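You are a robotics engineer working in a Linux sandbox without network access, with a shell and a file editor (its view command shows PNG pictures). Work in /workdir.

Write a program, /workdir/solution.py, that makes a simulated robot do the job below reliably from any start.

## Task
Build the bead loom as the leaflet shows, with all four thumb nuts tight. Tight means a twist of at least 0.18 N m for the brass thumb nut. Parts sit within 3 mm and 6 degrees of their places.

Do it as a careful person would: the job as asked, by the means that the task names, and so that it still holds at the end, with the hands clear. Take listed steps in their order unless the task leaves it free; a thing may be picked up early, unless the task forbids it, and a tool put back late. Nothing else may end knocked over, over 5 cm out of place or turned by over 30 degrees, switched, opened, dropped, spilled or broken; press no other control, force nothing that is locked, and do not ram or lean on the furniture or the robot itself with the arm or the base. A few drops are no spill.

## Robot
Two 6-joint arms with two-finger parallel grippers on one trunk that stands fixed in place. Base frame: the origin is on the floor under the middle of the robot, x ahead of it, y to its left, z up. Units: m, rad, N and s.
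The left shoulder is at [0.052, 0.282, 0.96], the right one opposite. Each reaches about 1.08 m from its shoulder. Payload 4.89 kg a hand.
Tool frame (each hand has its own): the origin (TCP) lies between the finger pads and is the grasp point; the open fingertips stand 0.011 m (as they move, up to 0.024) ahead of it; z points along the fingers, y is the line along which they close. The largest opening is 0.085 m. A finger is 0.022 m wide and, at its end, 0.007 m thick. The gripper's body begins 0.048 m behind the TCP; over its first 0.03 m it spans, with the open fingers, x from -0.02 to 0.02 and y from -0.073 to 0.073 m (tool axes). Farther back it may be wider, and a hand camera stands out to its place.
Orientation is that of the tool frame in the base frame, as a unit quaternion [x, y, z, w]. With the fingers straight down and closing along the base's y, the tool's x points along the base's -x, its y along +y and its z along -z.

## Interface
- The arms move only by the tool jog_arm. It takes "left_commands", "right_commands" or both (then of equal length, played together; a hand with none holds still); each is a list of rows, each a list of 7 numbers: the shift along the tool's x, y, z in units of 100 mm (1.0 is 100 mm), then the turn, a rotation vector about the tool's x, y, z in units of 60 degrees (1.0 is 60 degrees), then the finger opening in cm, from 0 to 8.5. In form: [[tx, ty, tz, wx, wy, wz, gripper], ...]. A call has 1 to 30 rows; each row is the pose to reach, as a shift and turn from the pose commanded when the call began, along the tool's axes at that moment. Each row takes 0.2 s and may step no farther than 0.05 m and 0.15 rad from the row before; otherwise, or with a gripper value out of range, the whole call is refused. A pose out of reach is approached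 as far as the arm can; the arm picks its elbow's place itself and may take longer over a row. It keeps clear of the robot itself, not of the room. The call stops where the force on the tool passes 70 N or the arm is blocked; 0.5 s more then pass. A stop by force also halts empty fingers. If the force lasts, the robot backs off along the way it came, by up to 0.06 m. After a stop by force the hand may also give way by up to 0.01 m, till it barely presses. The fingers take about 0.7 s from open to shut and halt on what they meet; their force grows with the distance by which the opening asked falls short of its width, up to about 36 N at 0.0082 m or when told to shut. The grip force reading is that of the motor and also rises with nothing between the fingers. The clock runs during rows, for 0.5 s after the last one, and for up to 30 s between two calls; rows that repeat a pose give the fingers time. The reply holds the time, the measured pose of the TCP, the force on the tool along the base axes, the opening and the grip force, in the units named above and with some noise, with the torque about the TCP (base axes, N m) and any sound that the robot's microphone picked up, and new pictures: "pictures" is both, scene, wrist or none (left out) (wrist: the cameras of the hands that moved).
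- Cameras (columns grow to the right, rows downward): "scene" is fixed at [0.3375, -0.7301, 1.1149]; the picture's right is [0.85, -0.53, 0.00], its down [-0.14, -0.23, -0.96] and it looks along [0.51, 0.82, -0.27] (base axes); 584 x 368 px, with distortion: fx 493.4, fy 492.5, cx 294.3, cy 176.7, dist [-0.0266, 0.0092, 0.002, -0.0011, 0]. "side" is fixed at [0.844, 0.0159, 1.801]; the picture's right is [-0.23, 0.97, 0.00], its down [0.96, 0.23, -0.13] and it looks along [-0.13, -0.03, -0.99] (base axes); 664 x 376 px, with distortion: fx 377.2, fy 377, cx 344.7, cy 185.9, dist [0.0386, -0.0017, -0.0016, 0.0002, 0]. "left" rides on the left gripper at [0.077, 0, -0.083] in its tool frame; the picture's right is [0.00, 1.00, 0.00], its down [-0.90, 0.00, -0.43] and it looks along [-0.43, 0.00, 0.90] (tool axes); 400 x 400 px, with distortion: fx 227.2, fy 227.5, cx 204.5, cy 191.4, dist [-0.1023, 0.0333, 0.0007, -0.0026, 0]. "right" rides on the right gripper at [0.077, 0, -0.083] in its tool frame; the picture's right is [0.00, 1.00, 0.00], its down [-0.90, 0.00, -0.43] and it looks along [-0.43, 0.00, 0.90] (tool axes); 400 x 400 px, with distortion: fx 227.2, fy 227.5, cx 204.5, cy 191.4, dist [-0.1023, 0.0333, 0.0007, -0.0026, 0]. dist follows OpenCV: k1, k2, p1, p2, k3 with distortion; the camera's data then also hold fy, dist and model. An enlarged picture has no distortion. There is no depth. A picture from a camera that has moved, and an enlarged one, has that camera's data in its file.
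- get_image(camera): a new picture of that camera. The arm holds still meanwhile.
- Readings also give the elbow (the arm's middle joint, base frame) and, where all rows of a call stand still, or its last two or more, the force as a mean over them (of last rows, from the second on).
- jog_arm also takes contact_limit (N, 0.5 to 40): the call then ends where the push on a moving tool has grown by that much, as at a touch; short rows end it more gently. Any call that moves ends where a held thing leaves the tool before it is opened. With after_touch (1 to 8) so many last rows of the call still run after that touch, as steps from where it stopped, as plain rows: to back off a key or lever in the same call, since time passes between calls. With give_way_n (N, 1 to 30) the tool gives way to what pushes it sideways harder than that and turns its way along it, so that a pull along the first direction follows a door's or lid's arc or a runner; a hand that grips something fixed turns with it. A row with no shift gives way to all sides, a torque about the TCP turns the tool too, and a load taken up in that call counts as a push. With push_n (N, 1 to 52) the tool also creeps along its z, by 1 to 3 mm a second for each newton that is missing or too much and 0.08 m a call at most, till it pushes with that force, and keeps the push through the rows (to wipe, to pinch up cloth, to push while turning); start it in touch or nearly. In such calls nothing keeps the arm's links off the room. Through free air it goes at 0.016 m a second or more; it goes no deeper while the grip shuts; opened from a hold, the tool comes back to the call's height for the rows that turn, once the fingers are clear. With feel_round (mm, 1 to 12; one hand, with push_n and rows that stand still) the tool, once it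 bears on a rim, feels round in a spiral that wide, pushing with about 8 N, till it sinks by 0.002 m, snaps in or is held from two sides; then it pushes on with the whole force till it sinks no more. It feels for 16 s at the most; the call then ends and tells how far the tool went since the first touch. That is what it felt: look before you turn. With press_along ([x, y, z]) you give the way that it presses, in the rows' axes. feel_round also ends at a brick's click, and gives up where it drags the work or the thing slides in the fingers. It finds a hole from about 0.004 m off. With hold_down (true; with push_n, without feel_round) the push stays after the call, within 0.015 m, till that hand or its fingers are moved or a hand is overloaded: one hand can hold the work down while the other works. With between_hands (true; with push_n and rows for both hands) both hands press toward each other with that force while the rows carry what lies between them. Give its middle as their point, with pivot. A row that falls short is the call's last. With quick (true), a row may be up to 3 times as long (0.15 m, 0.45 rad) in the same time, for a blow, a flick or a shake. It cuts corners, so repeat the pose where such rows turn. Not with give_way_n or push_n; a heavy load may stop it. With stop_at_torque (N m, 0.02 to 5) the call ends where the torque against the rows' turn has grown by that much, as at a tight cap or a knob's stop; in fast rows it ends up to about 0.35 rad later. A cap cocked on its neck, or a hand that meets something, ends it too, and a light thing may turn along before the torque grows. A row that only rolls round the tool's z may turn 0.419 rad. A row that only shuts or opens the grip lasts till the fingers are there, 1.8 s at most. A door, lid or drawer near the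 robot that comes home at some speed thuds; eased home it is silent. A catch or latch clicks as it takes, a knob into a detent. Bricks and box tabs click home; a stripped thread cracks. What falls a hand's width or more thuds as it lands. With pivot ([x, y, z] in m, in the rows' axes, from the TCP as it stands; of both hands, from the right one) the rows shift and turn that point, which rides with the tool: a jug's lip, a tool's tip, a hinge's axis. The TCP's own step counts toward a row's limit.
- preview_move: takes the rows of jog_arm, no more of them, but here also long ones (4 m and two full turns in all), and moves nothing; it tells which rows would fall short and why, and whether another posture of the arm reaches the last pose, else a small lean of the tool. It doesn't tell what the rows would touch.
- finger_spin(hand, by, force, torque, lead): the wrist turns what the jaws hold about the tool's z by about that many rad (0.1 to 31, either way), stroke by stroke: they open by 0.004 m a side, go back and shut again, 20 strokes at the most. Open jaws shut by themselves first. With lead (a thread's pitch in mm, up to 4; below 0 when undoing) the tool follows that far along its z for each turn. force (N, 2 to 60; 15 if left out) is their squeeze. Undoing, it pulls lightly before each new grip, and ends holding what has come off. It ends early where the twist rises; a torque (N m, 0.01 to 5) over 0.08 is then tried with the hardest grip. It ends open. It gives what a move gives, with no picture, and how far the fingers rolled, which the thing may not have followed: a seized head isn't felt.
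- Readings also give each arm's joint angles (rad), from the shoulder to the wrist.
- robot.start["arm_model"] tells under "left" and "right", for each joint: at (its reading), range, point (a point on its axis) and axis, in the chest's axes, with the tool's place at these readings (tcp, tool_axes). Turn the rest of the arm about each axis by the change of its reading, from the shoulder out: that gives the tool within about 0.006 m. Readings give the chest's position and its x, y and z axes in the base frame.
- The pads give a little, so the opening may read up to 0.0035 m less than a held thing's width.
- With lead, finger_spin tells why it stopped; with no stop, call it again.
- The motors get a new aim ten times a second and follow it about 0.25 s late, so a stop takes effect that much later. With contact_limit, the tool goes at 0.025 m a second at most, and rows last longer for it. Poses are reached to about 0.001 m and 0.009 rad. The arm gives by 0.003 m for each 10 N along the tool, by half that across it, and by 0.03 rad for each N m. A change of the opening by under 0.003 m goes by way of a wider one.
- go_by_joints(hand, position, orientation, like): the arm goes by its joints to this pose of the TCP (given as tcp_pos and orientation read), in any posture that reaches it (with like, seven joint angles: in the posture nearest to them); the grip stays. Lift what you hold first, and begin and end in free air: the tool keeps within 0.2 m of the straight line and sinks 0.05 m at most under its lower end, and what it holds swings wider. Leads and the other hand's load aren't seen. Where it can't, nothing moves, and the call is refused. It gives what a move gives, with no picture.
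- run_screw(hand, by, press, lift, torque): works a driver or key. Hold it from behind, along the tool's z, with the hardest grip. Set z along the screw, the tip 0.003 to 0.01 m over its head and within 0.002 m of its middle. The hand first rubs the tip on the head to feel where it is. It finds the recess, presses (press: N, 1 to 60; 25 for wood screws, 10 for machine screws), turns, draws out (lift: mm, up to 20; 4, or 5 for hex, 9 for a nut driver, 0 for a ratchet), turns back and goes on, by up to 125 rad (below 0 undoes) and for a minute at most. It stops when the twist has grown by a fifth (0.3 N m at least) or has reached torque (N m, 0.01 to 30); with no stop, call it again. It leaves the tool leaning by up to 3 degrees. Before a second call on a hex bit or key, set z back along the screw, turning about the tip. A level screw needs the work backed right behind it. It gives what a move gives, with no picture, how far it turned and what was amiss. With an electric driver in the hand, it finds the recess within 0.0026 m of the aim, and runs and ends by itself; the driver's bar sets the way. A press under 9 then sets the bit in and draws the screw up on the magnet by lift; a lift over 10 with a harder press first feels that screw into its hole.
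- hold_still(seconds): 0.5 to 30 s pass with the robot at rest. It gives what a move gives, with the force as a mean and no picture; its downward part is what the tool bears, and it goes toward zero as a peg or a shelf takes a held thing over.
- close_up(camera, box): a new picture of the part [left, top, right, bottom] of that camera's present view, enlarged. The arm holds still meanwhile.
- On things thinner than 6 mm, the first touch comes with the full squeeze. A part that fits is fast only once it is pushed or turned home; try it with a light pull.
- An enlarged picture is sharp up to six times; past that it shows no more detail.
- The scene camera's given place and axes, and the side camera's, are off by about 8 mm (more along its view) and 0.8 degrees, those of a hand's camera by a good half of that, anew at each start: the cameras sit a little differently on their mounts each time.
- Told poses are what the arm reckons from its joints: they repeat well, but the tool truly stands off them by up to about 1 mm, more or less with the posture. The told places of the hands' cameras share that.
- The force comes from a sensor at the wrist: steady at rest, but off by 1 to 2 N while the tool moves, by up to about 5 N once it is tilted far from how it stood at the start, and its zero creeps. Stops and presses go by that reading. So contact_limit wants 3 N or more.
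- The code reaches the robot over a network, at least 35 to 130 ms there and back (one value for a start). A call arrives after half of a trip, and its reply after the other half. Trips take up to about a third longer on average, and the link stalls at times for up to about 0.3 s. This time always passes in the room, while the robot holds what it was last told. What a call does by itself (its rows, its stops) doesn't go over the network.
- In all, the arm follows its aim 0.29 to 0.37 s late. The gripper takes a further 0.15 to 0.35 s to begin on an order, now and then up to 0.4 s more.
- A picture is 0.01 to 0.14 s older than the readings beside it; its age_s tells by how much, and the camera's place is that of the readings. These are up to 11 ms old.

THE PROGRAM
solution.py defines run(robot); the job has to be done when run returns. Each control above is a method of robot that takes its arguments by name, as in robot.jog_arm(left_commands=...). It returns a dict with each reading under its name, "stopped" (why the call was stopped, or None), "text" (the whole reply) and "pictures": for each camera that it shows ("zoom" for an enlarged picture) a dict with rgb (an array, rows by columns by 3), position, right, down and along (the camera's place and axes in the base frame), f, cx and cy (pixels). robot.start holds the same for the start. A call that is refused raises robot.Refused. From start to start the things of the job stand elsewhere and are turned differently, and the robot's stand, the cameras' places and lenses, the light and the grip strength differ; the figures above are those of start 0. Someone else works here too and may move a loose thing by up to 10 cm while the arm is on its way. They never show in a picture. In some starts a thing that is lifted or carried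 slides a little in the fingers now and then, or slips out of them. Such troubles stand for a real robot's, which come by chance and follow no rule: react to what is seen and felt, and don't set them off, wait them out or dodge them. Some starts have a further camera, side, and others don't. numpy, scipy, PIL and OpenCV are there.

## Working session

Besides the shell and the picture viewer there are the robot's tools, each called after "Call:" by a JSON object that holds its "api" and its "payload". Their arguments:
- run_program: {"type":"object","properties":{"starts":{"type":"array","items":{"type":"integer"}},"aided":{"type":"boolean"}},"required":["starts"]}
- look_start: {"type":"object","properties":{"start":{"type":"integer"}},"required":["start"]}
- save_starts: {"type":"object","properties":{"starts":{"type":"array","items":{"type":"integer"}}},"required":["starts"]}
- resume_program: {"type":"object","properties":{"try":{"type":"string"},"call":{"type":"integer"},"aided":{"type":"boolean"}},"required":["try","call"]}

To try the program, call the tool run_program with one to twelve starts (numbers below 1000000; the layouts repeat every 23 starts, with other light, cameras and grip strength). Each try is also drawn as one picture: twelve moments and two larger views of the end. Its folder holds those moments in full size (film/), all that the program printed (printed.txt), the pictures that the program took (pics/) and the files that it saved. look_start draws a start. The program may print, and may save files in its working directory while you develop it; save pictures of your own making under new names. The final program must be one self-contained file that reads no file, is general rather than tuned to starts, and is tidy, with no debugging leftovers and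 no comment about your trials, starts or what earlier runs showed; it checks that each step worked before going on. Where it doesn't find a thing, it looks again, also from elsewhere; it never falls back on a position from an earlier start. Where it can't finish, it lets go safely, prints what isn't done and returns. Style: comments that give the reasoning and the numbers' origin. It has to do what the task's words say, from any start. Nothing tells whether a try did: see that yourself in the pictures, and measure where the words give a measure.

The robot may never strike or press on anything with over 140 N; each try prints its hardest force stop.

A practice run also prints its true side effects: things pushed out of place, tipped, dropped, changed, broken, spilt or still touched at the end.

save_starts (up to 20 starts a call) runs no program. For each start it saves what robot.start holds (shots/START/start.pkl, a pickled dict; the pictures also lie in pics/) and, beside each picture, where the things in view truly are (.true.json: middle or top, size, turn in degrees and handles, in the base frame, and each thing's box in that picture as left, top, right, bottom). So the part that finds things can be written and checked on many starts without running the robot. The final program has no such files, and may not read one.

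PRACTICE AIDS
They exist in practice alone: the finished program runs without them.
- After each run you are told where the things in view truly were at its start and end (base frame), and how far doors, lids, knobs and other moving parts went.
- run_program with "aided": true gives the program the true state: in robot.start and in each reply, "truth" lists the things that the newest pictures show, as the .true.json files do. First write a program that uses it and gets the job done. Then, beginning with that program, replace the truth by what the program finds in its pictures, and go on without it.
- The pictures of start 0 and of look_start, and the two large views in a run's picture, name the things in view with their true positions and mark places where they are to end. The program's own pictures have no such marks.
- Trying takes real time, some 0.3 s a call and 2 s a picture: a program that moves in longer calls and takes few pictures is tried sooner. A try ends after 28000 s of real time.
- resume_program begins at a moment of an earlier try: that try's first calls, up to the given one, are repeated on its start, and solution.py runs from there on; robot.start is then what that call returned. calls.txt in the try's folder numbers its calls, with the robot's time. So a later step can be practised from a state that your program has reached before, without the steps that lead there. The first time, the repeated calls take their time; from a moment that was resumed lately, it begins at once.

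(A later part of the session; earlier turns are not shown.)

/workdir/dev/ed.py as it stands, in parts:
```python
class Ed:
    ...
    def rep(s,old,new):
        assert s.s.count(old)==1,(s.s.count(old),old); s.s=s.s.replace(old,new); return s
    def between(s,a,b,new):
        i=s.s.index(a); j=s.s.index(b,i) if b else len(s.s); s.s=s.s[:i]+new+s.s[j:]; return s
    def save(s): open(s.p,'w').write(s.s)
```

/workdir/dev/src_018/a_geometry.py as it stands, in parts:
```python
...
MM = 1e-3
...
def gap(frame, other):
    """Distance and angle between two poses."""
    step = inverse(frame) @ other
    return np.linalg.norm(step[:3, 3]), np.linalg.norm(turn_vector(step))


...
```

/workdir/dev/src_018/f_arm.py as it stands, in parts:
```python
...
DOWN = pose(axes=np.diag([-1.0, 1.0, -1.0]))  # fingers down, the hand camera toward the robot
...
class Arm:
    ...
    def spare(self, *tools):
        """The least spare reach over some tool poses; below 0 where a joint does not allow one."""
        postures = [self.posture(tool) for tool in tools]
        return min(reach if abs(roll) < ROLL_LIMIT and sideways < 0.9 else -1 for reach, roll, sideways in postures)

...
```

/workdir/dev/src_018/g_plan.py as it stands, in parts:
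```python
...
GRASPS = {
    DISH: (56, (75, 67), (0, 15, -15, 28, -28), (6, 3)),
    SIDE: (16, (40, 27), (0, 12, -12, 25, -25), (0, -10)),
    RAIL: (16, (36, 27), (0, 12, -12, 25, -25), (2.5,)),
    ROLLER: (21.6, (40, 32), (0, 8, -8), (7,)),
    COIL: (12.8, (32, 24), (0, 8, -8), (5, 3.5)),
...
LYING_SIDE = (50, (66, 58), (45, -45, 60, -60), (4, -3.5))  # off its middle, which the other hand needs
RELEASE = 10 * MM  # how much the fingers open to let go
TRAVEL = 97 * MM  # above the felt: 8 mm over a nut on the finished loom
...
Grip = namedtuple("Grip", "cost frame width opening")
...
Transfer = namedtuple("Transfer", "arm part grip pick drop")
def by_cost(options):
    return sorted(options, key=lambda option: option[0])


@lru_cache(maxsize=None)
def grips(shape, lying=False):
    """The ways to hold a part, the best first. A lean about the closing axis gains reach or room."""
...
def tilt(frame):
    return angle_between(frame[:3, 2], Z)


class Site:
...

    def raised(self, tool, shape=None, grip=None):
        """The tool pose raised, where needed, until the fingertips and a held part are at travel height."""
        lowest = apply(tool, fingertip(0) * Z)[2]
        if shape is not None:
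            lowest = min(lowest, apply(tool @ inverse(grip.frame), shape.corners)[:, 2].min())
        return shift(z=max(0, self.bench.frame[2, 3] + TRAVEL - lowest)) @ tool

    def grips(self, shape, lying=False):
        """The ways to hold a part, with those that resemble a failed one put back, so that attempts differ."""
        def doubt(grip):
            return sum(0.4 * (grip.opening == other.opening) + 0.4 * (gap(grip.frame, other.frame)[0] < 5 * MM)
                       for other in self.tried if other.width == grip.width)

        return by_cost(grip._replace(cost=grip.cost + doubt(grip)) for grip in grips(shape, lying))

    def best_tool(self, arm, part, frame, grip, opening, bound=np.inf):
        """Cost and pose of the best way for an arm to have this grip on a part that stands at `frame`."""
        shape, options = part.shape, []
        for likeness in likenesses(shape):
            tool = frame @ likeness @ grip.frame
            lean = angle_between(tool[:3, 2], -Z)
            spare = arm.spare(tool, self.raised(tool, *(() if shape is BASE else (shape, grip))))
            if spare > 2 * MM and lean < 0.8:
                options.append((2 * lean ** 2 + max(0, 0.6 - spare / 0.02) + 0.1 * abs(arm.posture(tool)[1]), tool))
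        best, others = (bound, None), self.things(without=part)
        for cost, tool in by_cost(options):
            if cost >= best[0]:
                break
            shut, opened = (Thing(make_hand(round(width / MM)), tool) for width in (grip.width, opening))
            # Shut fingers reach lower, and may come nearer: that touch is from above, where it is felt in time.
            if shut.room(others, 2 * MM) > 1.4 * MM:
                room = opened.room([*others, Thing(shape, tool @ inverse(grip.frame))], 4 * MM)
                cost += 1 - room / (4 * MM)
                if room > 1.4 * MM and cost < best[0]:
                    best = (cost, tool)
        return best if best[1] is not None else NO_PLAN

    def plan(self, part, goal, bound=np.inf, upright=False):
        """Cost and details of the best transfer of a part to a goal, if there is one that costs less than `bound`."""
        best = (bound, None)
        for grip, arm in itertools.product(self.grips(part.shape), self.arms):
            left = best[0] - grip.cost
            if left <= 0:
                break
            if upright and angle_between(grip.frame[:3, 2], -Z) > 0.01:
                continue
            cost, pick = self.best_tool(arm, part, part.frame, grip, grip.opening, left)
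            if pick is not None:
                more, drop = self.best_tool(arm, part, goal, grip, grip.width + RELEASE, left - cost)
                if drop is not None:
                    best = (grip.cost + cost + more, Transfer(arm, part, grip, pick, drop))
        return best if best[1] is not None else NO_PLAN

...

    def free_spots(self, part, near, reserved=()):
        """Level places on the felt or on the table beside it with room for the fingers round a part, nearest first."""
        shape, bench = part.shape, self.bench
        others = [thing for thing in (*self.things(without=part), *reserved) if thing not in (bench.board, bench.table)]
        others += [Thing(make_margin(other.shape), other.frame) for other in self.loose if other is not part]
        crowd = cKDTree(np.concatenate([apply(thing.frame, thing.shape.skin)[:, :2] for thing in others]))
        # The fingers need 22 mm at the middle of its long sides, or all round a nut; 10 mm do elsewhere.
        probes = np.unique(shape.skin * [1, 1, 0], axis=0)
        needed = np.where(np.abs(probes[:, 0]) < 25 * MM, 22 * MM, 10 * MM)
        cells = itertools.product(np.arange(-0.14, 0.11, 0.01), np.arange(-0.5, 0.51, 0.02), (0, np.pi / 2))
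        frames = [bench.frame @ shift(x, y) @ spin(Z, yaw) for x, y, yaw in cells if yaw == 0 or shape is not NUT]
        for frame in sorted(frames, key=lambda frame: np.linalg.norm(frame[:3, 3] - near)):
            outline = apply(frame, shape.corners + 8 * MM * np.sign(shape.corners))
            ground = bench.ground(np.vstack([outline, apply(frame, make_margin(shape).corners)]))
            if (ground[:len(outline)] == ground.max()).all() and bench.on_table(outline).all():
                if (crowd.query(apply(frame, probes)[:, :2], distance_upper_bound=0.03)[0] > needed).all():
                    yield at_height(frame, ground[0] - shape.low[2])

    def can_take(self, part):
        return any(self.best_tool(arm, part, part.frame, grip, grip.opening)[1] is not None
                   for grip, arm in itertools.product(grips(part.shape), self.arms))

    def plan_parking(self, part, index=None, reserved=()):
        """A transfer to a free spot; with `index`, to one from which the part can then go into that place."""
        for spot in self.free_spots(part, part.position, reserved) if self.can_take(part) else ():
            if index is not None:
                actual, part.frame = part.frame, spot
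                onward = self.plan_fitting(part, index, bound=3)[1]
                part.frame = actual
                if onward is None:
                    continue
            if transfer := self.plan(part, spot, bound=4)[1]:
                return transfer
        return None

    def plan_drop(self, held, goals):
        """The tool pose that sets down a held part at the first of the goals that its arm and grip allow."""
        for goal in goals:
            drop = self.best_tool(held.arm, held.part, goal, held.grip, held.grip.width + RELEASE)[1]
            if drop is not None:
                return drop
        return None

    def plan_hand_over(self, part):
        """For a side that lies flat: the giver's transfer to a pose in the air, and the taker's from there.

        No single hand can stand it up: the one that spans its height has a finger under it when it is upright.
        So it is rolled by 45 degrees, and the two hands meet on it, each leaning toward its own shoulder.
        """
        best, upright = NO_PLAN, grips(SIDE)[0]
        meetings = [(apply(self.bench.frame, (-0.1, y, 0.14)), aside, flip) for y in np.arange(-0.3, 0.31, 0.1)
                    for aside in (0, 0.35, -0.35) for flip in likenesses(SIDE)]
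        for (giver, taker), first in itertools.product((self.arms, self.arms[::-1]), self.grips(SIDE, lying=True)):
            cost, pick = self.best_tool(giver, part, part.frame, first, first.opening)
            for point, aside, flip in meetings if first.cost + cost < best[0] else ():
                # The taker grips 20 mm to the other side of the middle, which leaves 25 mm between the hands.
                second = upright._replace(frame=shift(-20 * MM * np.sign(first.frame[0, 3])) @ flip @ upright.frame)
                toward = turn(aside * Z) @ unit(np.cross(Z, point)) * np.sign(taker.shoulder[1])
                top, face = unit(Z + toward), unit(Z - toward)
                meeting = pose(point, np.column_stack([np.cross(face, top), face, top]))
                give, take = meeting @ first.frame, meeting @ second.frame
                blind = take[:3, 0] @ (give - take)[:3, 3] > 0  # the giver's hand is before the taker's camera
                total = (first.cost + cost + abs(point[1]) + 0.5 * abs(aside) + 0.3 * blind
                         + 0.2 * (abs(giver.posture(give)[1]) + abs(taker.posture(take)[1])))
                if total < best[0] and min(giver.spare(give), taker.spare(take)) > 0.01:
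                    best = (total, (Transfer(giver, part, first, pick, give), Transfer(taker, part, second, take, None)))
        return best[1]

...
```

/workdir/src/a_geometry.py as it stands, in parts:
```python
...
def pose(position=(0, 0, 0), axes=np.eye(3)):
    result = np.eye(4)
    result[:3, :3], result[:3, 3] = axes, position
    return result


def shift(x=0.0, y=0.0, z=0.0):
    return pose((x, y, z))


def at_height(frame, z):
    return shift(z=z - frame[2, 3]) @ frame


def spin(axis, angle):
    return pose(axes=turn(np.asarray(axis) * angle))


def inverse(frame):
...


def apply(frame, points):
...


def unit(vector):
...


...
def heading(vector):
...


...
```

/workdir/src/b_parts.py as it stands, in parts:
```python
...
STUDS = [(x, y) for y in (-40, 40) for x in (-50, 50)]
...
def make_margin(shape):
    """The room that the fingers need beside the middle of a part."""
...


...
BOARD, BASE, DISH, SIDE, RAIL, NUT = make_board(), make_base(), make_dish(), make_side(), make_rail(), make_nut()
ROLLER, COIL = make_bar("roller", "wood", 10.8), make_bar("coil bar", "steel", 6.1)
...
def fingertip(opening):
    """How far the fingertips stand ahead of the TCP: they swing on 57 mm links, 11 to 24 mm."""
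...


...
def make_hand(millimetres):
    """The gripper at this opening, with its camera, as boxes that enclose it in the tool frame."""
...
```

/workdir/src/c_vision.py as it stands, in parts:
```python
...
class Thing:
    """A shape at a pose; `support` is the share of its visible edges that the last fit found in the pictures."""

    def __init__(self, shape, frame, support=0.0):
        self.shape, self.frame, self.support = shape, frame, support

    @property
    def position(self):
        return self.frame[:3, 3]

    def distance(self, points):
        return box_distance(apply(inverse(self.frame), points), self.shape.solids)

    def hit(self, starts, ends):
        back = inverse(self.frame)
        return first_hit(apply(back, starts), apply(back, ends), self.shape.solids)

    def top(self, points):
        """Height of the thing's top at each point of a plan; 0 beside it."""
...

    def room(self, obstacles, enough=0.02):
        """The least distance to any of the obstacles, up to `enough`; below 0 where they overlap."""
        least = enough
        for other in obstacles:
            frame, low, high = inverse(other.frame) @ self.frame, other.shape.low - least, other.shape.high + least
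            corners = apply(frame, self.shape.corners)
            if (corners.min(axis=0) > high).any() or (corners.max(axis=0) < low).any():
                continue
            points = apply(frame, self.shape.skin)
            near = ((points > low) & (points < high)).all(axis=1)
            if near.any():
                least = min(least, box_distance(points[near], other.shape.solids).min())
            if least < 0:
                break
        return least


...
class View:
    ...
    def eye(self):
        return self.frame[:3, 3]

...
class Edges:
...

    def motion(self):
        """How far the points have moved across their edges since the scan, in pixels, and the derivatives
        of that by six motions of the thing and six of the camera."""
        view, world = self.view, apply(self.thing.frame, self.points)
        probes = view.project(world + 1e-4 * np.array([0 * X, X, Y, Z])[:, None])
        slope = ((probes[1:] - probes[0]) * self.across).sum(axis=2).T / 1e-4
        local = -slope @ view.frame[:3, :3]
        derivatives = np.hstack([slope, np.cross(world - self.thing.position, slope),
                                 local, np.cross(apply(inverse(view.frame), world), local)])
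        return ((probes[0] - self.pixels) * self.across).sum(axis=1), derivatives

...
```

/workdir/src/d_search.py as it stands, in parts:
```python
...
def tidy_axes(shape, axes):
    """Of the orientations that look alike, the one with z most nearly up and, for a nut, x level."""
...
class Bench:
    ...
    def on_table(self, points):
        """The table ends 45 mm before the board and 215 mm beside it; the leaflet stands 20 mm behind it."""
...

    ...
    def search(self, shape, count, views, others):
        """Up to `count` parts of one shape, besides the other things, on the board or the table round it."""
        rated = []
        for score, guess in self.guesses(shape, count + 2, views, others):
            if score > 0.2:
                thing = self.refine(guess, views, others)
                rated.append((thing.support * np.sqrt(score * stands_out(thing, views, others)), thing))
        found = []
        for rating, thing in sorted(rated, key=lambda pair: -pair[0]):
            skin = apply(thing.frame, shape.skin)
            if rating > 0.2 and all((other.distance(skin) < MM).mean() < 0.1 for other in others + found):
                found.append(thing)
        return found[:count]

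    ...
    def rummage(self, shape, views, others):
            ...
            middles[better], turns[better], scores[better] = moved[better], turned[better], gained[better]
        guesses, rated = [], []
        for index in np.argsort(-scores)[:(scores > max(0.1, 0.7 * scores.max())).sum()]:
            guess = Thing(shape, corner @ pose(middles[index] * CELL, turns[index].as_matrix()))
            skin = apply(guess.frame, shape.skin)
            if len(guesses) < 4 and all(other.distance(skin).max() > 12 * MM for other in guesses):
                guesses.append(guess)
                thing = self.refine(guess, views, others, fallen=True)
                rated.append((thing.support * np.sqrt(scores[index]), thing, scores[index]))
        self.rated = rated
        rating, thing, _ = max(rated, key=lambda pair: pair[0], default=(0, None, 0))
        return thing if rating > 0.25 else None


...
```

```bash
cd /workdir/dev; python3 - <<'E'
from ed import Ed
e=Ed('g_plan.py')
e.between('@lru_cache(maxsize=None)\ndef grips(','def motion(','''def make_grips(spots, width, openings, lean):
    """Grips with the fingertips at (cost, frame) spots. A lean about the closing axis gains reach or room."""
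    return [Grip(cost + 0.3 * rank + 1.5 * abs(lean), spot @ spin(Y, lean) @ DOWN @ shift(z=-fingertip(width * MM)),
                 width * MM, opening * MM) for cost, spot in spots for rank, opening in enumerate(openings)]


def face_grips(shape, face, width, openings, offsets, depths, leans):
    """Grips from the side of a part that the z axis of `face` points to."""
    found, underside = [], -apply(inverse(face), shape.corners)[:, 2].min() / MM
    for lean in leans:
        # A corner of the 22 mm wide fingers dips as they lean; it stays 1.5 mm above the part's underside.
        levels = dict.fromkeys(min(depth, underside - 1.5 - 11 * abs(np.sin(lean))) for depth in depths)
        spots = [(0.01 * abs(offset) + 0.4 * rank, face @ shift(offset * MM, 0, -depth * MM))
                 for offset in offsets for rank, depth in enumerate(levels)]
        found += make_grips(spots, width, openings, lean)
    return found


@lru_cache(maxsize=None)
def grips(shape):
    """The ways to hold an upright part, the best first."""
    if shape is BASE:  # by a stud, with the pads facing the middle, so that they bear its weight squarely
        spots = [(0, shift(x * MM, y * MM, 38 * MM) @ spin(Z, heading((x, y)) + np.pi / 2 + flip))
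                 for (x, y), flip in itertools.product(STUDS, (0, np.pi))]
        return by_cost(grip for lean in HAND_LEANS for grip in make_grips(spots, 6, (30,), lean))
    return by_cost(face_grips(shape, np.eye(4), *GRASPS[shape], HAND_LEANS))


@lru_cache(maxsize=None)
def awkward_grips(shape):
    """Ways to take a part out of a tight corner, whichever way up: narrow, shallow and anywhere along it."""
    found, round_bar = [], shape in (ROLLER, COIL)
    reach = 24 if round_bar else max(0, shape.high[0] / MM - 13)
    for roll in (0,) if round_bar else (0, np.pi) if shape is NUT else np.arange(4) * np.pi / 2:
        _, width, height = np.ptp(apply(spin(X, roll), shape.corners), axis=0) / MM
        found += face_grips(shape, spin(X, roll), width, (width + 11, width + 6), np.unique(np.linspace(-1, 1, 9) * reach),
                            (2 if round_bar else 8 - height / 2,), (0, 0.3, -0.3, 0.6, -0.6))
    return found


@lru_cache(maxsize=None)
def likenesses(shape):
    """The turns that leave a part looking the same."""
    count = {NUT: 24, BASE: 1}.get(shape, 2)
    rolls = np.linspace(-0.75, 0.75, 7) if shape in (ROLLER, COIL) else (0,)
    return [spin(Z, 2 * np.pi * k / count) @ spin(X, roll) for k in range(count) for roll in rolls]


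''')
e.rep('''RELEASE = 10''','''HAND_LEANS = (0, 0.15, -0.15, 0.3, -0.3, 0.45, -0.45, 0.65, -0.65)
RELEASE = 10''')
e.between('    def raised(self','    def best_tool(','''    def raised(self, tool, shape=None, grip=None):
        """The tool pose raised, where needed, until the fingertips and a held part are at travel height."""
        lowest = apply(tool, fingertip(0) * Z)[2]
        if shape is not None:
            lowest = min(lowest, apply(tool @ inverse(grip.frame), shape.corners)[:, 2].min())
        height = max([self.bench.frame[2, 3] + TRAVEL, *(part.summit + 8 * MM for part in self.loose)])
        return shift(z=max(0, height - lowest)) @ tool

    def standoff(self, pick, opening):
        """How far back along the fingers the open hand is clear of everything by 4 mm, as is its way down to there."""
        hand, things = make_hand(round(opening / MM)), self.things()
        for back in np.arange(5, 150, 4) * MM:
            poses = (shift(z=rise * MM) @ pick @ shift(z=-back) for rise in (0, 10, 20, 40))
            if all(Thing(hand, tool).room(things, 5 * MM) > 4 * MM for tool in poses):
                break
        return back

    def ranked(self, choices):
        """Grips by cost, with those that resemble a failed one put back, so that attempts differ."""
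        def doubt(grip):
            return sum(0.4 * (grip.opening == other.opening) + 0.4 * (gap(grip.frame, other.frame)[0] < 5 * MM)
                       for other in self.tried if other.width == grip.width)

        return by_cost(grip._replace(cost=grip.cost + doubt(grip)) for grip in choices)

''')
e.rep("itertools.product(self.grips(part.shape), self.arms):\n            left","itertools.product(self.ranked(grips(part.shape)), self.arms):\n            left")
e.between('    def free_spots(','    def plan_parking(','''    def free_spots(self, part, near, reserved=(), grip=None):
        """Level places on the felt or on the table beside it with room for the fingers round a part, nearest first.

        The part stands upright there or, given a grip, with the face up that the hand holds it from.
        """
        shape, bench = part.shape, self.bench
        stance = np.eye(4) if grip is None else spin(X, np.arctan2(*-grip.frame[1:3, 2]))
        others = [thing for thing in (*self.things(without=part), *reserved) if thing not in (bench.board, bench.table)]
        others += [Thing(make_margin(other.shape), other.frame) for other in self.loose if other is not part]
        crowd = cKDTree(np.concatenate([apply(thing.frame, thing.shape.skin)[:, :2] for thing in others]))
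        # The fingers need 22 mm at the middle of its long sides, or all round a nut; 10 mm do elsewhere.
        probes = np.unique(np.round(apply(stance, shape.skin) * [1, 1, 0], 3), axis=0)
        needed = np.where(np.abs(probes[:, 0]) < 25 * MM, 22 * MM, 10 * MM)
        cells = itertools.product(np.arange(-0.14, 0.11, 0.01), np.arange(-0.5, 0.51, 0.02), (0, np.pi / 2))
        frames = [bench.frame @ shift(x, y) @ spin(Z, yaw) for x, y, yaw in cells if yaw == 0 or shape is not NUT]
        for frame in sorted(frames, key=lambda frame: np.linalg.norm(frame[:3, 3] - near)):
            outline = apply(frame @ stance, shape.corners + 8 * MM * np.sign(shape.corners))
            ground = bench.ground(np.vstack([outline, apply(frame @ stance, make_margin(shape).corners)]))
            if (ground[:len(outline)] == ground.max()).all() and bench.on_table(outline).all():
                if (crowd.query(apply(frame, probes)[:, :2], distance_upper_bound=0.03)[0] > needed).all():
                    yield at_height(frame @ stance, ground[0] - apply(stance, shape.corners)[:, 2].min())

    def takes(self, part, frame, choices):
        """Costs and transfers, as yet without a drop, for the grips by which a part at this pose can be taken."""
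        for grip, arm in itertools.product(self.ranked(choices), self.arms):
            cost, pick = self.best_tool(arm, part, frame, grip, grip.opening)
            if pick is not None:
                yield grip.cost + cost, Transfer(arm, part, grip, pick, None)

''')
e.rep("if self.can_take(part) else ():","if any(self.takes(part, part.frame, grips(part.shape))) else ():")
e.rep('''    def plan_drop(self''','''    def plan_rescue(self, part, reserved=()):
        """A transfer by any grip at all to a free spot nearer to the robot, from which a proper grip can follow."""
        near = part.position - 0.08 * self.bench.frame[:3, 0]
        for _, transfer in by_cost(self.takes(part, part.frame, awkward_grips(part.shape)))[:10]:
            if (drop := self.plan_drop(transfer, self.free_spots(part, near, reserved, transfer.grip))) is not None:
                return transfer._replace(drop=drop)
        return None

    def plan_nudge(self, part):
        """A transfer that slides a part, under the shut fingertips, to where there is room to grip it."""
        shape, others = part.shape, self.things(without=part)
        top = at_height(pose(part.position, tidy_axes(ROLLER, part.frame[:3, :3])), part.top(part.position[None])[0])
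        touches = [grip._replace(frame=inverse(part.frame) @ top @ grip.frame) for lean in HAND_LEANS for grip in make_grips(
            [(0, shift(z=(3 + 11 * abs(lean)) * MM) @ spin(Z, k * np.pi / 2)) for k in range(4)], 0, (0,), lean)]
        ways = [X, -X] + [Y, -Y] * (shape is not SIDE or tilt(part.frame) > 1)  # a standing side would tip over
        squeeze = min(part.room(others), 0) - 1.5 * MM
        for length, way in itertools.product((15, 30, 50, 80), ways):
            steps = [pose(unit(top[:3, :3] @ way * [1, 1, 0]) * step * MM) for step in range(5, length + 1, 5)]
            path = [Thing(shape, step @ part.frame) for step in steps]
            if (self.bench.on_table(path[-1].position) and all(moved.room(others) > squeeze for moved in path)
                    and any(self.takes(part, path[-1].frame, awkward_grips(shape)))):
                for _, transfer in by_cost(self.takes(part, part.frame, touches)):
                    drop = steps[-1] @ transfer.pick
                    if transfer.arm.spare(drop) > 2 * MM and Thing(make_hand(0), drop).room(others) > 2 * MM:
                        return transfer._replace(drop=drop)
        return None

    def plan_drop(self''')
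e.rep('''        for (giver, taker), first in itertools.product((self.arms, self.arms[::-1]), self.grips(SIDE, lying=True)):''','''        choices = [grip for flip in likenesses(SIDE)
                   for grip in face_grips(SIDE, spin(X, -np.pi / 2) @ flip, *LYING_SIDE, leans=(0,))]
        for (giver, taker), first in itertools.product((self.arms, self.arms[::-1]), self.ranked(choices)):''')
e.save()

e=Ed('c_vision.py')
e.rep('''    def distance(self, points):''','''    @property
    def summit(self):
        return apply(self.frame, self.shape.corners)[:, 2].max()

    def distance(self, points):''')
e.rep('''    def room(self, obstacles''','''    def overlaps(self, others):
        skin = apply(self.frame, self.shape.skin)
        return any((other.distance(skin) < MM).mean() > 0.1 for other in others)

    def room(self, obstacles''')
e.save()
e=Ed('d_search.py')
e.rep('''            skin = apply(thing.frame, shape.skin)
            if rating > 0.2 and all((other.distance(skin) < MM).mean() < 0.1 for other in others + found):
''','''            if rating > 0.2 and not thing.overlaps(others + found):
''')
e.rep('''                rated.append((thing.support * np.sqrt(scores[index]), thing, scores[index]))
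        self.rated = rated
        rating, thing, _ = max(rated, key=lambda pair: pair[0], default=(0, None, 0))
''','''                buried = np.mean([other.distance(apply(thing.frame, shape.skin)) < -MM for other in others], axis=1)
                rated.append((thing.support * np.sqrt(scores[index]) * (buried.max() < 0.1), thing))
        self.rated = rated
        rating, thing = max(rated, key=lambda pair: pair[0], default=(0, None))
''')
e.save()
E
sed -n 1,30p ../src/g_plan.py >/dev/null; grep -n "overlaps\|buried" ../src/*.py
```

```text
../src/c_vision.py:44:    def overlaps(self, others):
../src/d_search.py:132:        arms = apply(frame, shape.skin * [1, 0.8, 1]) - frame[:3, 3]  # what barely overlaps a peg slides off it
../src/d_search.py:215:            if rating > 0.2 and not thing.overlaps(others + found):
../src/d_search.py:263:                buried = np.mean([other.distance(apply(thing.frame, shape.skin)) < -MM for other in others], axis=1)
../src/d_search.py:264:                rated.append((thing.support * np.sqrt(scores[index]) * (buried.max() < 0.1), thing))
```

```bash
cd /workdir && wc -l src/*.py && cat src/a_geometry.py src/b_parts.py
```

```text
   189 src/a_geometry.py
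   198 src/b_parts.py
   285 src/c_vision.py
   282 src/d_search.py
   177 src/f_arm.py
   318 src/g_plan.py
   494 src/h_job.py
  1943 total
import copy
import itertools
from collections import Counter, namedtuple
from functools import cached_property, lru_cache

import cv2
import numpy as np
from scipy.ndimage import map_coordinates
from scipy.optimize import linprog
from scipy.spatial import cKDTree
from scipy.spatial.transform import Rotation

MM = 1e-3
X, Y, Z = np.eye(3)


# ---------------------------------------------------------------- rigid poses
def turn(vector):
    return Rotation.from_rotvec(vector).as_matrix()


def turn_vector(matrix):
    return Rotation.from_matrix(matrix[:3, :3]).as_rotvec()


def pose(position=(0, 0, 0), axes=np.eye(3)):
    result = np.eye(4)
    result[:3, :3], result[:3, 3] = axes, position
    return result


def shift(x=0.0, y=0.0, z=0.0):
    return pose((x, y, z))


def at_height(frame, z):
    return shift(z=z - frame[2, 3]) @ frame


def spin(axis, angle):
    return pose(axes=turn(np.asarray(axis) * angle))


def inverse(frame):
    return pose(-frame[:3, :3].T @ frame[:3, 3], frame[:3, :3].T)


def apply(frame, points):
    return np.asarray(points) @ frame[:3, :3].T + frame[:3, 3]


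def unit(vector):
    return vector / np.maximum(np.linalg.norm(vector, axis=-1, keepdims=True), 1e-12)


def angle_between(a, b):
    return float(np.arccos(np.clip(unit(a) @ unit(b), -1, 1)))


def heading(vector):
    return float(np.arctan2(vector[1], vector[0]))


def turn_between(a, b):
    """The shortest turn that takes direction a to direction b."""
    return turn(unit(np.cross(a, b)) * angle_between(a, b))


def gap(frame, other):
    """Distance and angle between two poses."""
    step = inverse(frame) @ other
    return np.linalg.norm(step[:3, 3]), np.linalg.norm(turn_vector(step))


def box_distance(points, boxes):
    """Distance of each point from the nearest of some (low, high) boxes; below 0 inside."""
    outside = np.maximum(boxes[:, 0] - points[:, None], points[:, None] - boxes[:, 1])
    distance = np.linalg.norm(np.maximum(outside, 0), axis=2) + np.minimum(outside.max(axis=2), 0)
    return distance.min(axis=1)


def first_hit(starts, ends, boxes):
    """The share of each line from start to end that is free before it meets one of the boxes."""
    way = ends - starts
    way = np.where(np.abs(way) < 1e-9, 1e-9, way)[:, None]
    a, b = (boxes[:, 0] - starts[:, None]) / way, (boxes[:, 1] - starts[:, None]) / way
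    enter, leave = np.maximum(np.minimum(a, b).max(axis=2), 0), np.maximum(a, b).min(axis=2)
    return np.where(enter < leave, enter, 1).min(axis=1, initial=1)


# ---------------------------------------------------------------- part models
class Shape:
    """A part as solid boxes (for sight and clearance) and as edges (for fitting to pictures).

    It is described in mm, x along its length and z up, and kept in m.
    """

    def __init__(self, name, material, spacing):
        self.name, self.material, self.spacing = name, material, spacing
        self.solids, self.cores, self.rows, self.rods = [], [], [], []

    def steps(self, length, least=2):
        count = max(least, int(round(length / self.spacing)))
        return (np.arange(count) + 0.5) / count

    def edge(self, a, b, normal, other_normal):
        a, b = np.array(a, float), np.array(b, float)
        for t in self.steps(np.linalg.norm(b - a)):
            self.rows.append([(a + t * (b - a)) * MM, unit(b - a), normal, other_normal])

    def circle(self, centre, axis, radius, hole=False):
        first = unit(np.cross(axis, Y))
        second = np.cross(axis, first)
        for angle in 2 * np.pi * self.steps(2 * np.pi * radius, least=12):
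            out = np.cos(angle) * first + np.sin(angle) * second
            self.rows.append([(centre + radius * out) * MM, np.cross(axis, out), axis, axis if hole else out])

    def solid(self, low, high):
        self.solids.append(np.array([low, high]) * MM)
        self.cores.append((np.array([low, high]) + [[0.8], [-0.8]]) * MM)

    def outline(self, low, high, bottom=True):
        for along, first, second in ((0, 1, 2), (1, 0, 2), (2, 0, 1)):
            for i, j in itertools.product((0, 1), repeat=2):
                if second == 2 and j == 0 and not bottom:
                    continue
                a, b = np.array(low, float), np.array(high, float)
                a[first] = b[first] = (low, high)[i][first]
                a[second] = b[second] = (low, high)[j][second]
                self.edge(a, b, (2 * i - 1) * np.eye(3)[first], (2 * j - 1) * np.eye(3)[second])

    def block(self, low, high, bottom=True):
        self.solid(low, high)
        self.outline(low, high, bottom)

    def rod(self, centre, axis, radius, length):
        centre, half = np.array(centre, float), axis * length / 2
        across = (1 - np.abs(axis)) * radius
        self.solids.append(np.array([centre - half - across, centre + half + across]) * MM)
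        self.cores.append(np.array([centre - 0.97 * half - 0.7 * across, centre + 0.97 * half + 0.7 * across]) * MM)
        for t in self.steps(length):
            self.rods.append([(centre + (2 * t - 1) * half) * MM, axis, radius * MM * np.ones(3)])

    def add(self, other, frame, edges=True):
        """Take in another shape, placed with its axes along ours."""
        self.solids += list(np.sort(apply(frame, other.solids), axis=1))
        self.cores += list(np.sort(apply(frame, other.cores), axis=1))
        if edges:
            self.rows += [[apply(frame, row[0]), *row[1:] @ frame[:3, :3].T] for row in other.rows]
            self.rods += [[apply(frame, centre), frame[:3, :3] @ axis, radius] for centre, axis, radius in other.rods]

    def finish(self):
        self.solids, self.cores = np.array(self.solids), np.array(self.cores)
        self.rows, self.rods = np.array(self.rows, float), np.array(self.rods, float).reshape(-1, 3, 3)
        self.low, self.high = self.solids[:, 0].min(axis=0), self.solids[:, 1].max(axis=0)
        self.corners = np.array(list(itertools.product(*zip(self.low, self.high))))
        return self

    @cached_property
    def skin(self):
        """Points on the surface, at most 6 mm apart."""
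        faces = []
        for low, high in self.solids:
            ticks = [np.linspace(a, b, int(np.ceil((b - a) / (6 * MM))) + 1) for a, b in zip(low, high)]
            grid = np.stack(np.meshgrid(*ticks), axis=-1).reshape(-1, 3)
            faces.append(grid[((grid == low) | (grid == high)).any(axis=1)])
        return np.concatenate(faces)

    def edges_from(self, eye):
        """Points, tangents and outward normals of the edges that face an eye, in the part's frame.

        The normal is zero for an edge that is not on the outline.
        """
        points, tangents, first, second = self.rows.transpose(1, 0, 2)
        sight = unit(eye - points)
        a, b = (first * sight).sum(axis=1), (second * sight).sum(axis=1)
        rim = (np.minimum(a, b) < 0.03)[:, None]
        outward = unit(np.cross(tangents, sight)) * rim
        outward *= np.sign((outward * (first + second)).sum(axis=1))[:, None]
        found = [np.stack([points, tangents, outward])[:, np.maximum(a, b) > 0.08]]
        if len(self.rods):
            centres, axes, radii = self.rods.transpose(1, 0, 2)
            sight = eye - centres
            sight -= axes * (sight * axes).sum(axis=1, keepdims=True)
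            sine = np.minimum(radii / np.linalg.norm(sight, axis=1, keepdims=True), 1)
            for sign in (1, -1):
                out = unit(sight) * sine + sign * np.cross(axes, unit(sight)) * np.sqrt(1 - sine ** 2)
                found.append(np.stack([centres + radii * out, axes, out])[:, sine[:, 0] < 0.5])
        return np.concatenate(found, axis=1)


# All sizes are in mm, measured in enlarged pictures of the kit and in the leaflet's plan view.
STUDS = [(x, y) for y in (-40, 40) for x in (-50, 50)]
PLATE, STUD_TOP, SIDE_HEIGHT, RAIL_HEIGHT, NUT_HEIGHT = 17, 83.2, 50, 9, 14
ROLLER_NOTCH, COIL_NOTCH = (112, 30), (80, 10)  # distance from the middle, depth
PIN_RADIUS = 4


def make_board():
    shape = Shape("board", "felt", 12)
    shape.solid((-165, -360, -10), (165, 360, 0))
    for sign in (-1, 1):  # the felt's border within the wooden frame
        shape.edge((157 * sign, -351.7, -0.7), (157 * sign, 351.7, -0.7), Z, Z)
        shape.edge((-157, 351.7 * sign, -0.7), (157, 351.7 * sign, -0.7), Z, Z)
    return shape.finish()


def make_racks():
    """What is fixed on the board: battens for the rails, pegs for the sides and cradles for the bars."""
    shape = Shape("racks", "wood", 6)
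    for sign in (-1, 1):
        shape.solid((90 * sign - 4, -261, 0), (90 * sign + 4, -169, 7.5))
        for y in (190, 245):
            shape.solid((50 * sign - 3, y - 3, 0), (50 * sign + 3, y + 3, 6))
        for x, y in itertools.product((-60, 75), (-306, 309)):
            shape.solid((x + 40 * sign - 4, y - 10, 0), (x + 40 * sign + 4, y + 10, 17))
    return shape.finish()


def make_slab(name, low, high, material=None):
    shape = Shape(name, material, 6)
    shape.solid(low, high)
    return shape.finish()


@lru_cache(maxsize=None)
def make_margin(shape):
    """The room that the fingers need beside the middle of a part."""
    half = (min(shape.high[0] / MM + 8, 40), shape.high[1] / MM + 24, shape.high[2] / MM + 16)
    return make_slab("margin", np.negative(half), half)


def make_base():
    shape = Shape("base", "wood", 6)
    shape.block((-139.2, -56.4, 3), (139.2, 56.4, PLATE - 1.2))  # to the middle of its rounded edges
    for sign in (-1, 1):
        shape.block((60 * sign - 3.4, -25.6, PLATE), (60 * sign + 3.4, 25.6, PLATE + 6), bottom=False)
    for x, y in STUDS:
        shape.rod((x, y, (PLATE + STUD_TOP - 1.5) / 2), Z, 2.9, STUD_TOP - 1.5 - PLATE)
        shape.circle(np.array([x, y, STUD_TOP]), Z, 1.8, hole=True)
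    return shape.finish()


def make_dish():
    shape = Shape("dish", "teal", 5)
    shape.outline((-55, -28, -9), (55, 28, 9))
    shape.solid((-55, -28, -9), (55, 28, -6))
    for sign in (-1, 1):
        shape.solid((-55, 26.75 * sign - 1.25, -9), (55, 26.75 * sign + 1.25, 9))
        shape.solid((53.75 * sign - 1.25, -28, -9), (53.75 * sign + 1.25, 28, 9))
        shape.edge((-52.5, 25.5 * sign, 9), (52.5, 25.5 * sign, 9), Z, Z)
        shape.edge((52.5 * sign, -25.5, 9), (52.5 * sign, 25.5, 9), Z, Z)
    return shape.finish()


def make_side():
    shape = Shape("side", "dark", 5)
    top = SIDE_HEIGHT / 2
    half = [(0, top)]
    for middle, depth in (COIL_NOTCH, ROLLER_NOTCH):
        half += [(middle - 6.2, top), (middle - 5, top - 1.2), (middle - 5, top - depth),
                 (middle + 5, top - depth), (middle + 5, top - 1.2), (middle + 6.2, top)]
    half += [(130, top), (130, -top)]
    profile = np.array([(-x, z) for x, z in half[:0:-1]] + half[1:], float)
    corners = np.insert(profile, 1, 0, axis=1)
    ways = unit(np.roll(corners, -1, axis=0) - corners)
    normals = np.cross(ways, Y)
    for i, corner in enumerate(corners):
        following = corners[(i + 1) % len(corners)]
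        if np.linalg.norm(following - corner) > 4:
            for sign in (-1, 1):
                shape.edge(corner + 8 * sign * Y, following + 8 * sign * Y, normals[i], sign * Y)
        if ways[i] @ normals[i - 1] < 0:
            shape.edge(corner - 8 * Y, corner + 8 * Y, normals[i - 1], normals[i])
    for sign in (-1, 1):
        for a, b, depth in ((0, 75, 0), (75, 85, COIL_NOTCH[1]), (85, 107, 0), (107, 117, ROLLER_NOTCH[1]),
                            (117, 130, 0)):
            shape.solid((min(a * sign, b * sign), -8, -top), (max(a * sign, b * sign), 8, top - depth))
        for face in (-1, 1):
            shape.circle(np.array([50 * sign, 0, face * top]), face * Z, 3.5, hole=True)
    return shape.finish()


def make_rail():
    shape = Shape("rail", "wood", 5)
    shape.block((-130, -8, -RAIL_HEIGHT / 2), (130, 8, RAIL_HEIGHT / 2))
    for sign, face in itertools.product((-1, 1), repeat=2):
        shape.circle(np.array([50 * sign, 0, face * RAIL_HEIGHT / 2]), face * Z, 3.5, hole=True)
    return shape.finish()


def make_bar(name, material, radius):
    shape = Shape(name, material, 3)
    shape.rod((0, 0, 0), X, radius, 59.4)
    for sign in (-1, 1):
        shape.rod((39.5 * sign, 0, 0), X, PIN_RADIUS, 19.6)
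        shape.circle(29.7 * sign * X, sign * X, radius)
        shape.circle(48.8 * sign * X, sign * X, PIN_RADIUS)  # where the chamfer begins
    return shape.finish()


def make_nut():
    shape = Shape("nut", "brass", 3)
    shape.rod((0, 0, 2), Z, 12.8, 10)  # the knurled wheel
    shape.rod((0, 0, -5), Z, 7, 4)  # the boss under it
    shape.circle(6.6 * Z, Z, 12.5)
    shape.circle(-2.6 * Z, -Z, 12.5)
    for face in (-1, 1):
        shape.circle(face * NUT_HEIGHT / 2 * Z, face * Z, 3.4, hole=True)
    return shape.finish()


BOARD, BASE, DISH, SIDE, RAIL, NUT = make_board(), make_base(), make_dish(), make_side(), make_rail(), make_nut()
ROLLER, COIL = make_bar("roller", "wood", 10.8), make_bar("coil bar", "steel", 6.1)
RACKS = make_racks()
TABLE = make_slab("table", (-210, -575, -60), (500, 575, -10), "table")
LEAFLET = make_slab("leaflet", (0, -300, 0), (60, 300, 400))


# Where a part belongs on the base, and how far above that it can first touch the loom on its way in.
Place = namedtuple("Place", "shape frame entry")


def make_places():
    """The places in the leaflet's order: dish, sides, rollers, coil bars, cap rails, nuts."""
    top, across = PLATE + SIDE_HEIGHT, spin(Z, np.pi / 2)

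    def place(shape, x, y, z, entry):
        return Place(shape, shift(x * MM, y * MM, z * MM) @ (across if shape in (ROLLER, COIL) else np.eye(4)), entry * MM)

    places = [place(DISH, 0, 0, PLATE + 9, 7)]
    places += [place(SIDE, 0, y, PLATE + SIDE_HEIGHT / 2, STUD_TOP - PLATE) for y in (-40, 40)]
    for shape, (x, depth) in ((ROLLER, ROLLER_NOTCH), (COIL, COIL_NOTCH)):
        entry = depth - PIN_RADIUS + shape.high[2] / MM
        places += [place(shape, x * sign, 0, top - depth + PIN_RADIUS, entry) for sign in (-1, 1)]
    places += [place(RAIL, 0, y, top + RAIL_HEIGHT / 2, STUD_TOP - top) for y in (-40, 40)]
    top += RAIL_HEIGHT
    return places + [place(NUT, x, y, top + NUT_HEIGHT / 2, STUD_TOP - top) for x, y in STUDS]


PLACES = make_places()


@lru_cache(maxsize=None)
def make_loom(filled):
    """The base with the parts in these places. The dish and the bars have play, so they lend it no edges."""
    loom = Shape("loom", "wood", 6)
    loom.add(BASE, np.eye(4))
    for shape, frame, _ in (PLACES[index] for index in filled):
        loom.add(shape, frame, edges=shape not in (DISH, ROLLER, COIL))
    return loom.finish()


def fingertip(opening):
    """How far the fingertips stand ahead of the TCP: they swing on 57 mm links, 11 to 24 mm."""
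    return 11 * MM + 53 * MM * (np.sqrt(1 - (opening / (114.3 * MM) - 0.087) ** 2) - 0.755)


def make_pads(opening):
    """The light grey flanks of the two finger pads, which the hand camera always has before it."""
    shape = Shape("pads", "black", 2)
    gap, tip = opening / 2 / MM, fingertip(opening) / MM
    for sign in (-1, 1):
        inner, outer = sign * (gap + 1.4), sign * (gap + 6.6)
        shape.edge((11, inner, tip - 37), (11, inner, tip - 3), X, -sign * Y)
        shape.edge((11, outer, tip - 37), (11, outer, tip - 14), X, sign * Y)
        shape.edge((11, inner + sign, tip - 37.5), (11, outer - sign, tip - 37.5), X, -Z)
        shape.solid((-11, min(inner, outer), tip - 37.5), (10, max(inner, outer), tip))
    return shape.finish()


@lru_cache(maxsize=None)
def make_hand(millimetres):
    """The gripper at this opening, with its camera, as boxes that enclose it in the tool frame."""
    shape = Shape("hand", "black", 6)
    gap, tip = millimetres / 2, fingertip(millimetres * MM) / MM
    shape.solid((-38, -45, -150), (38, 45, -70))
    shape.solid((-20, -73, -110), (20, 73, -56))
    shape.solids.append(np.array([(55, -25, -112), (100, 25, -70)]) * MM)  # the camera hides nothing from itself
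    for x, inner, outer, back, front in ((11, gap, gap + 7, tip - 38, tip),  # pad
                                         (9, gap, gap + 11, tip - 38, tip - 3),  # its backing, which tapers
                                         (9, gap, gap + 14, tip - 38, tip - 9),
                                         (14, gap + 2, gap + 22, tip - 70, tip - 36),  # finger
                                         (20, gap + 8, min(gap + 45, 73), -70, tip - 54)):  # knuckle
        shape.solid((-x, inner, back), (x, outer, front))
        shape.solid((-x, -outer, back), (x, -inner, front))
    return shape.finish()
```

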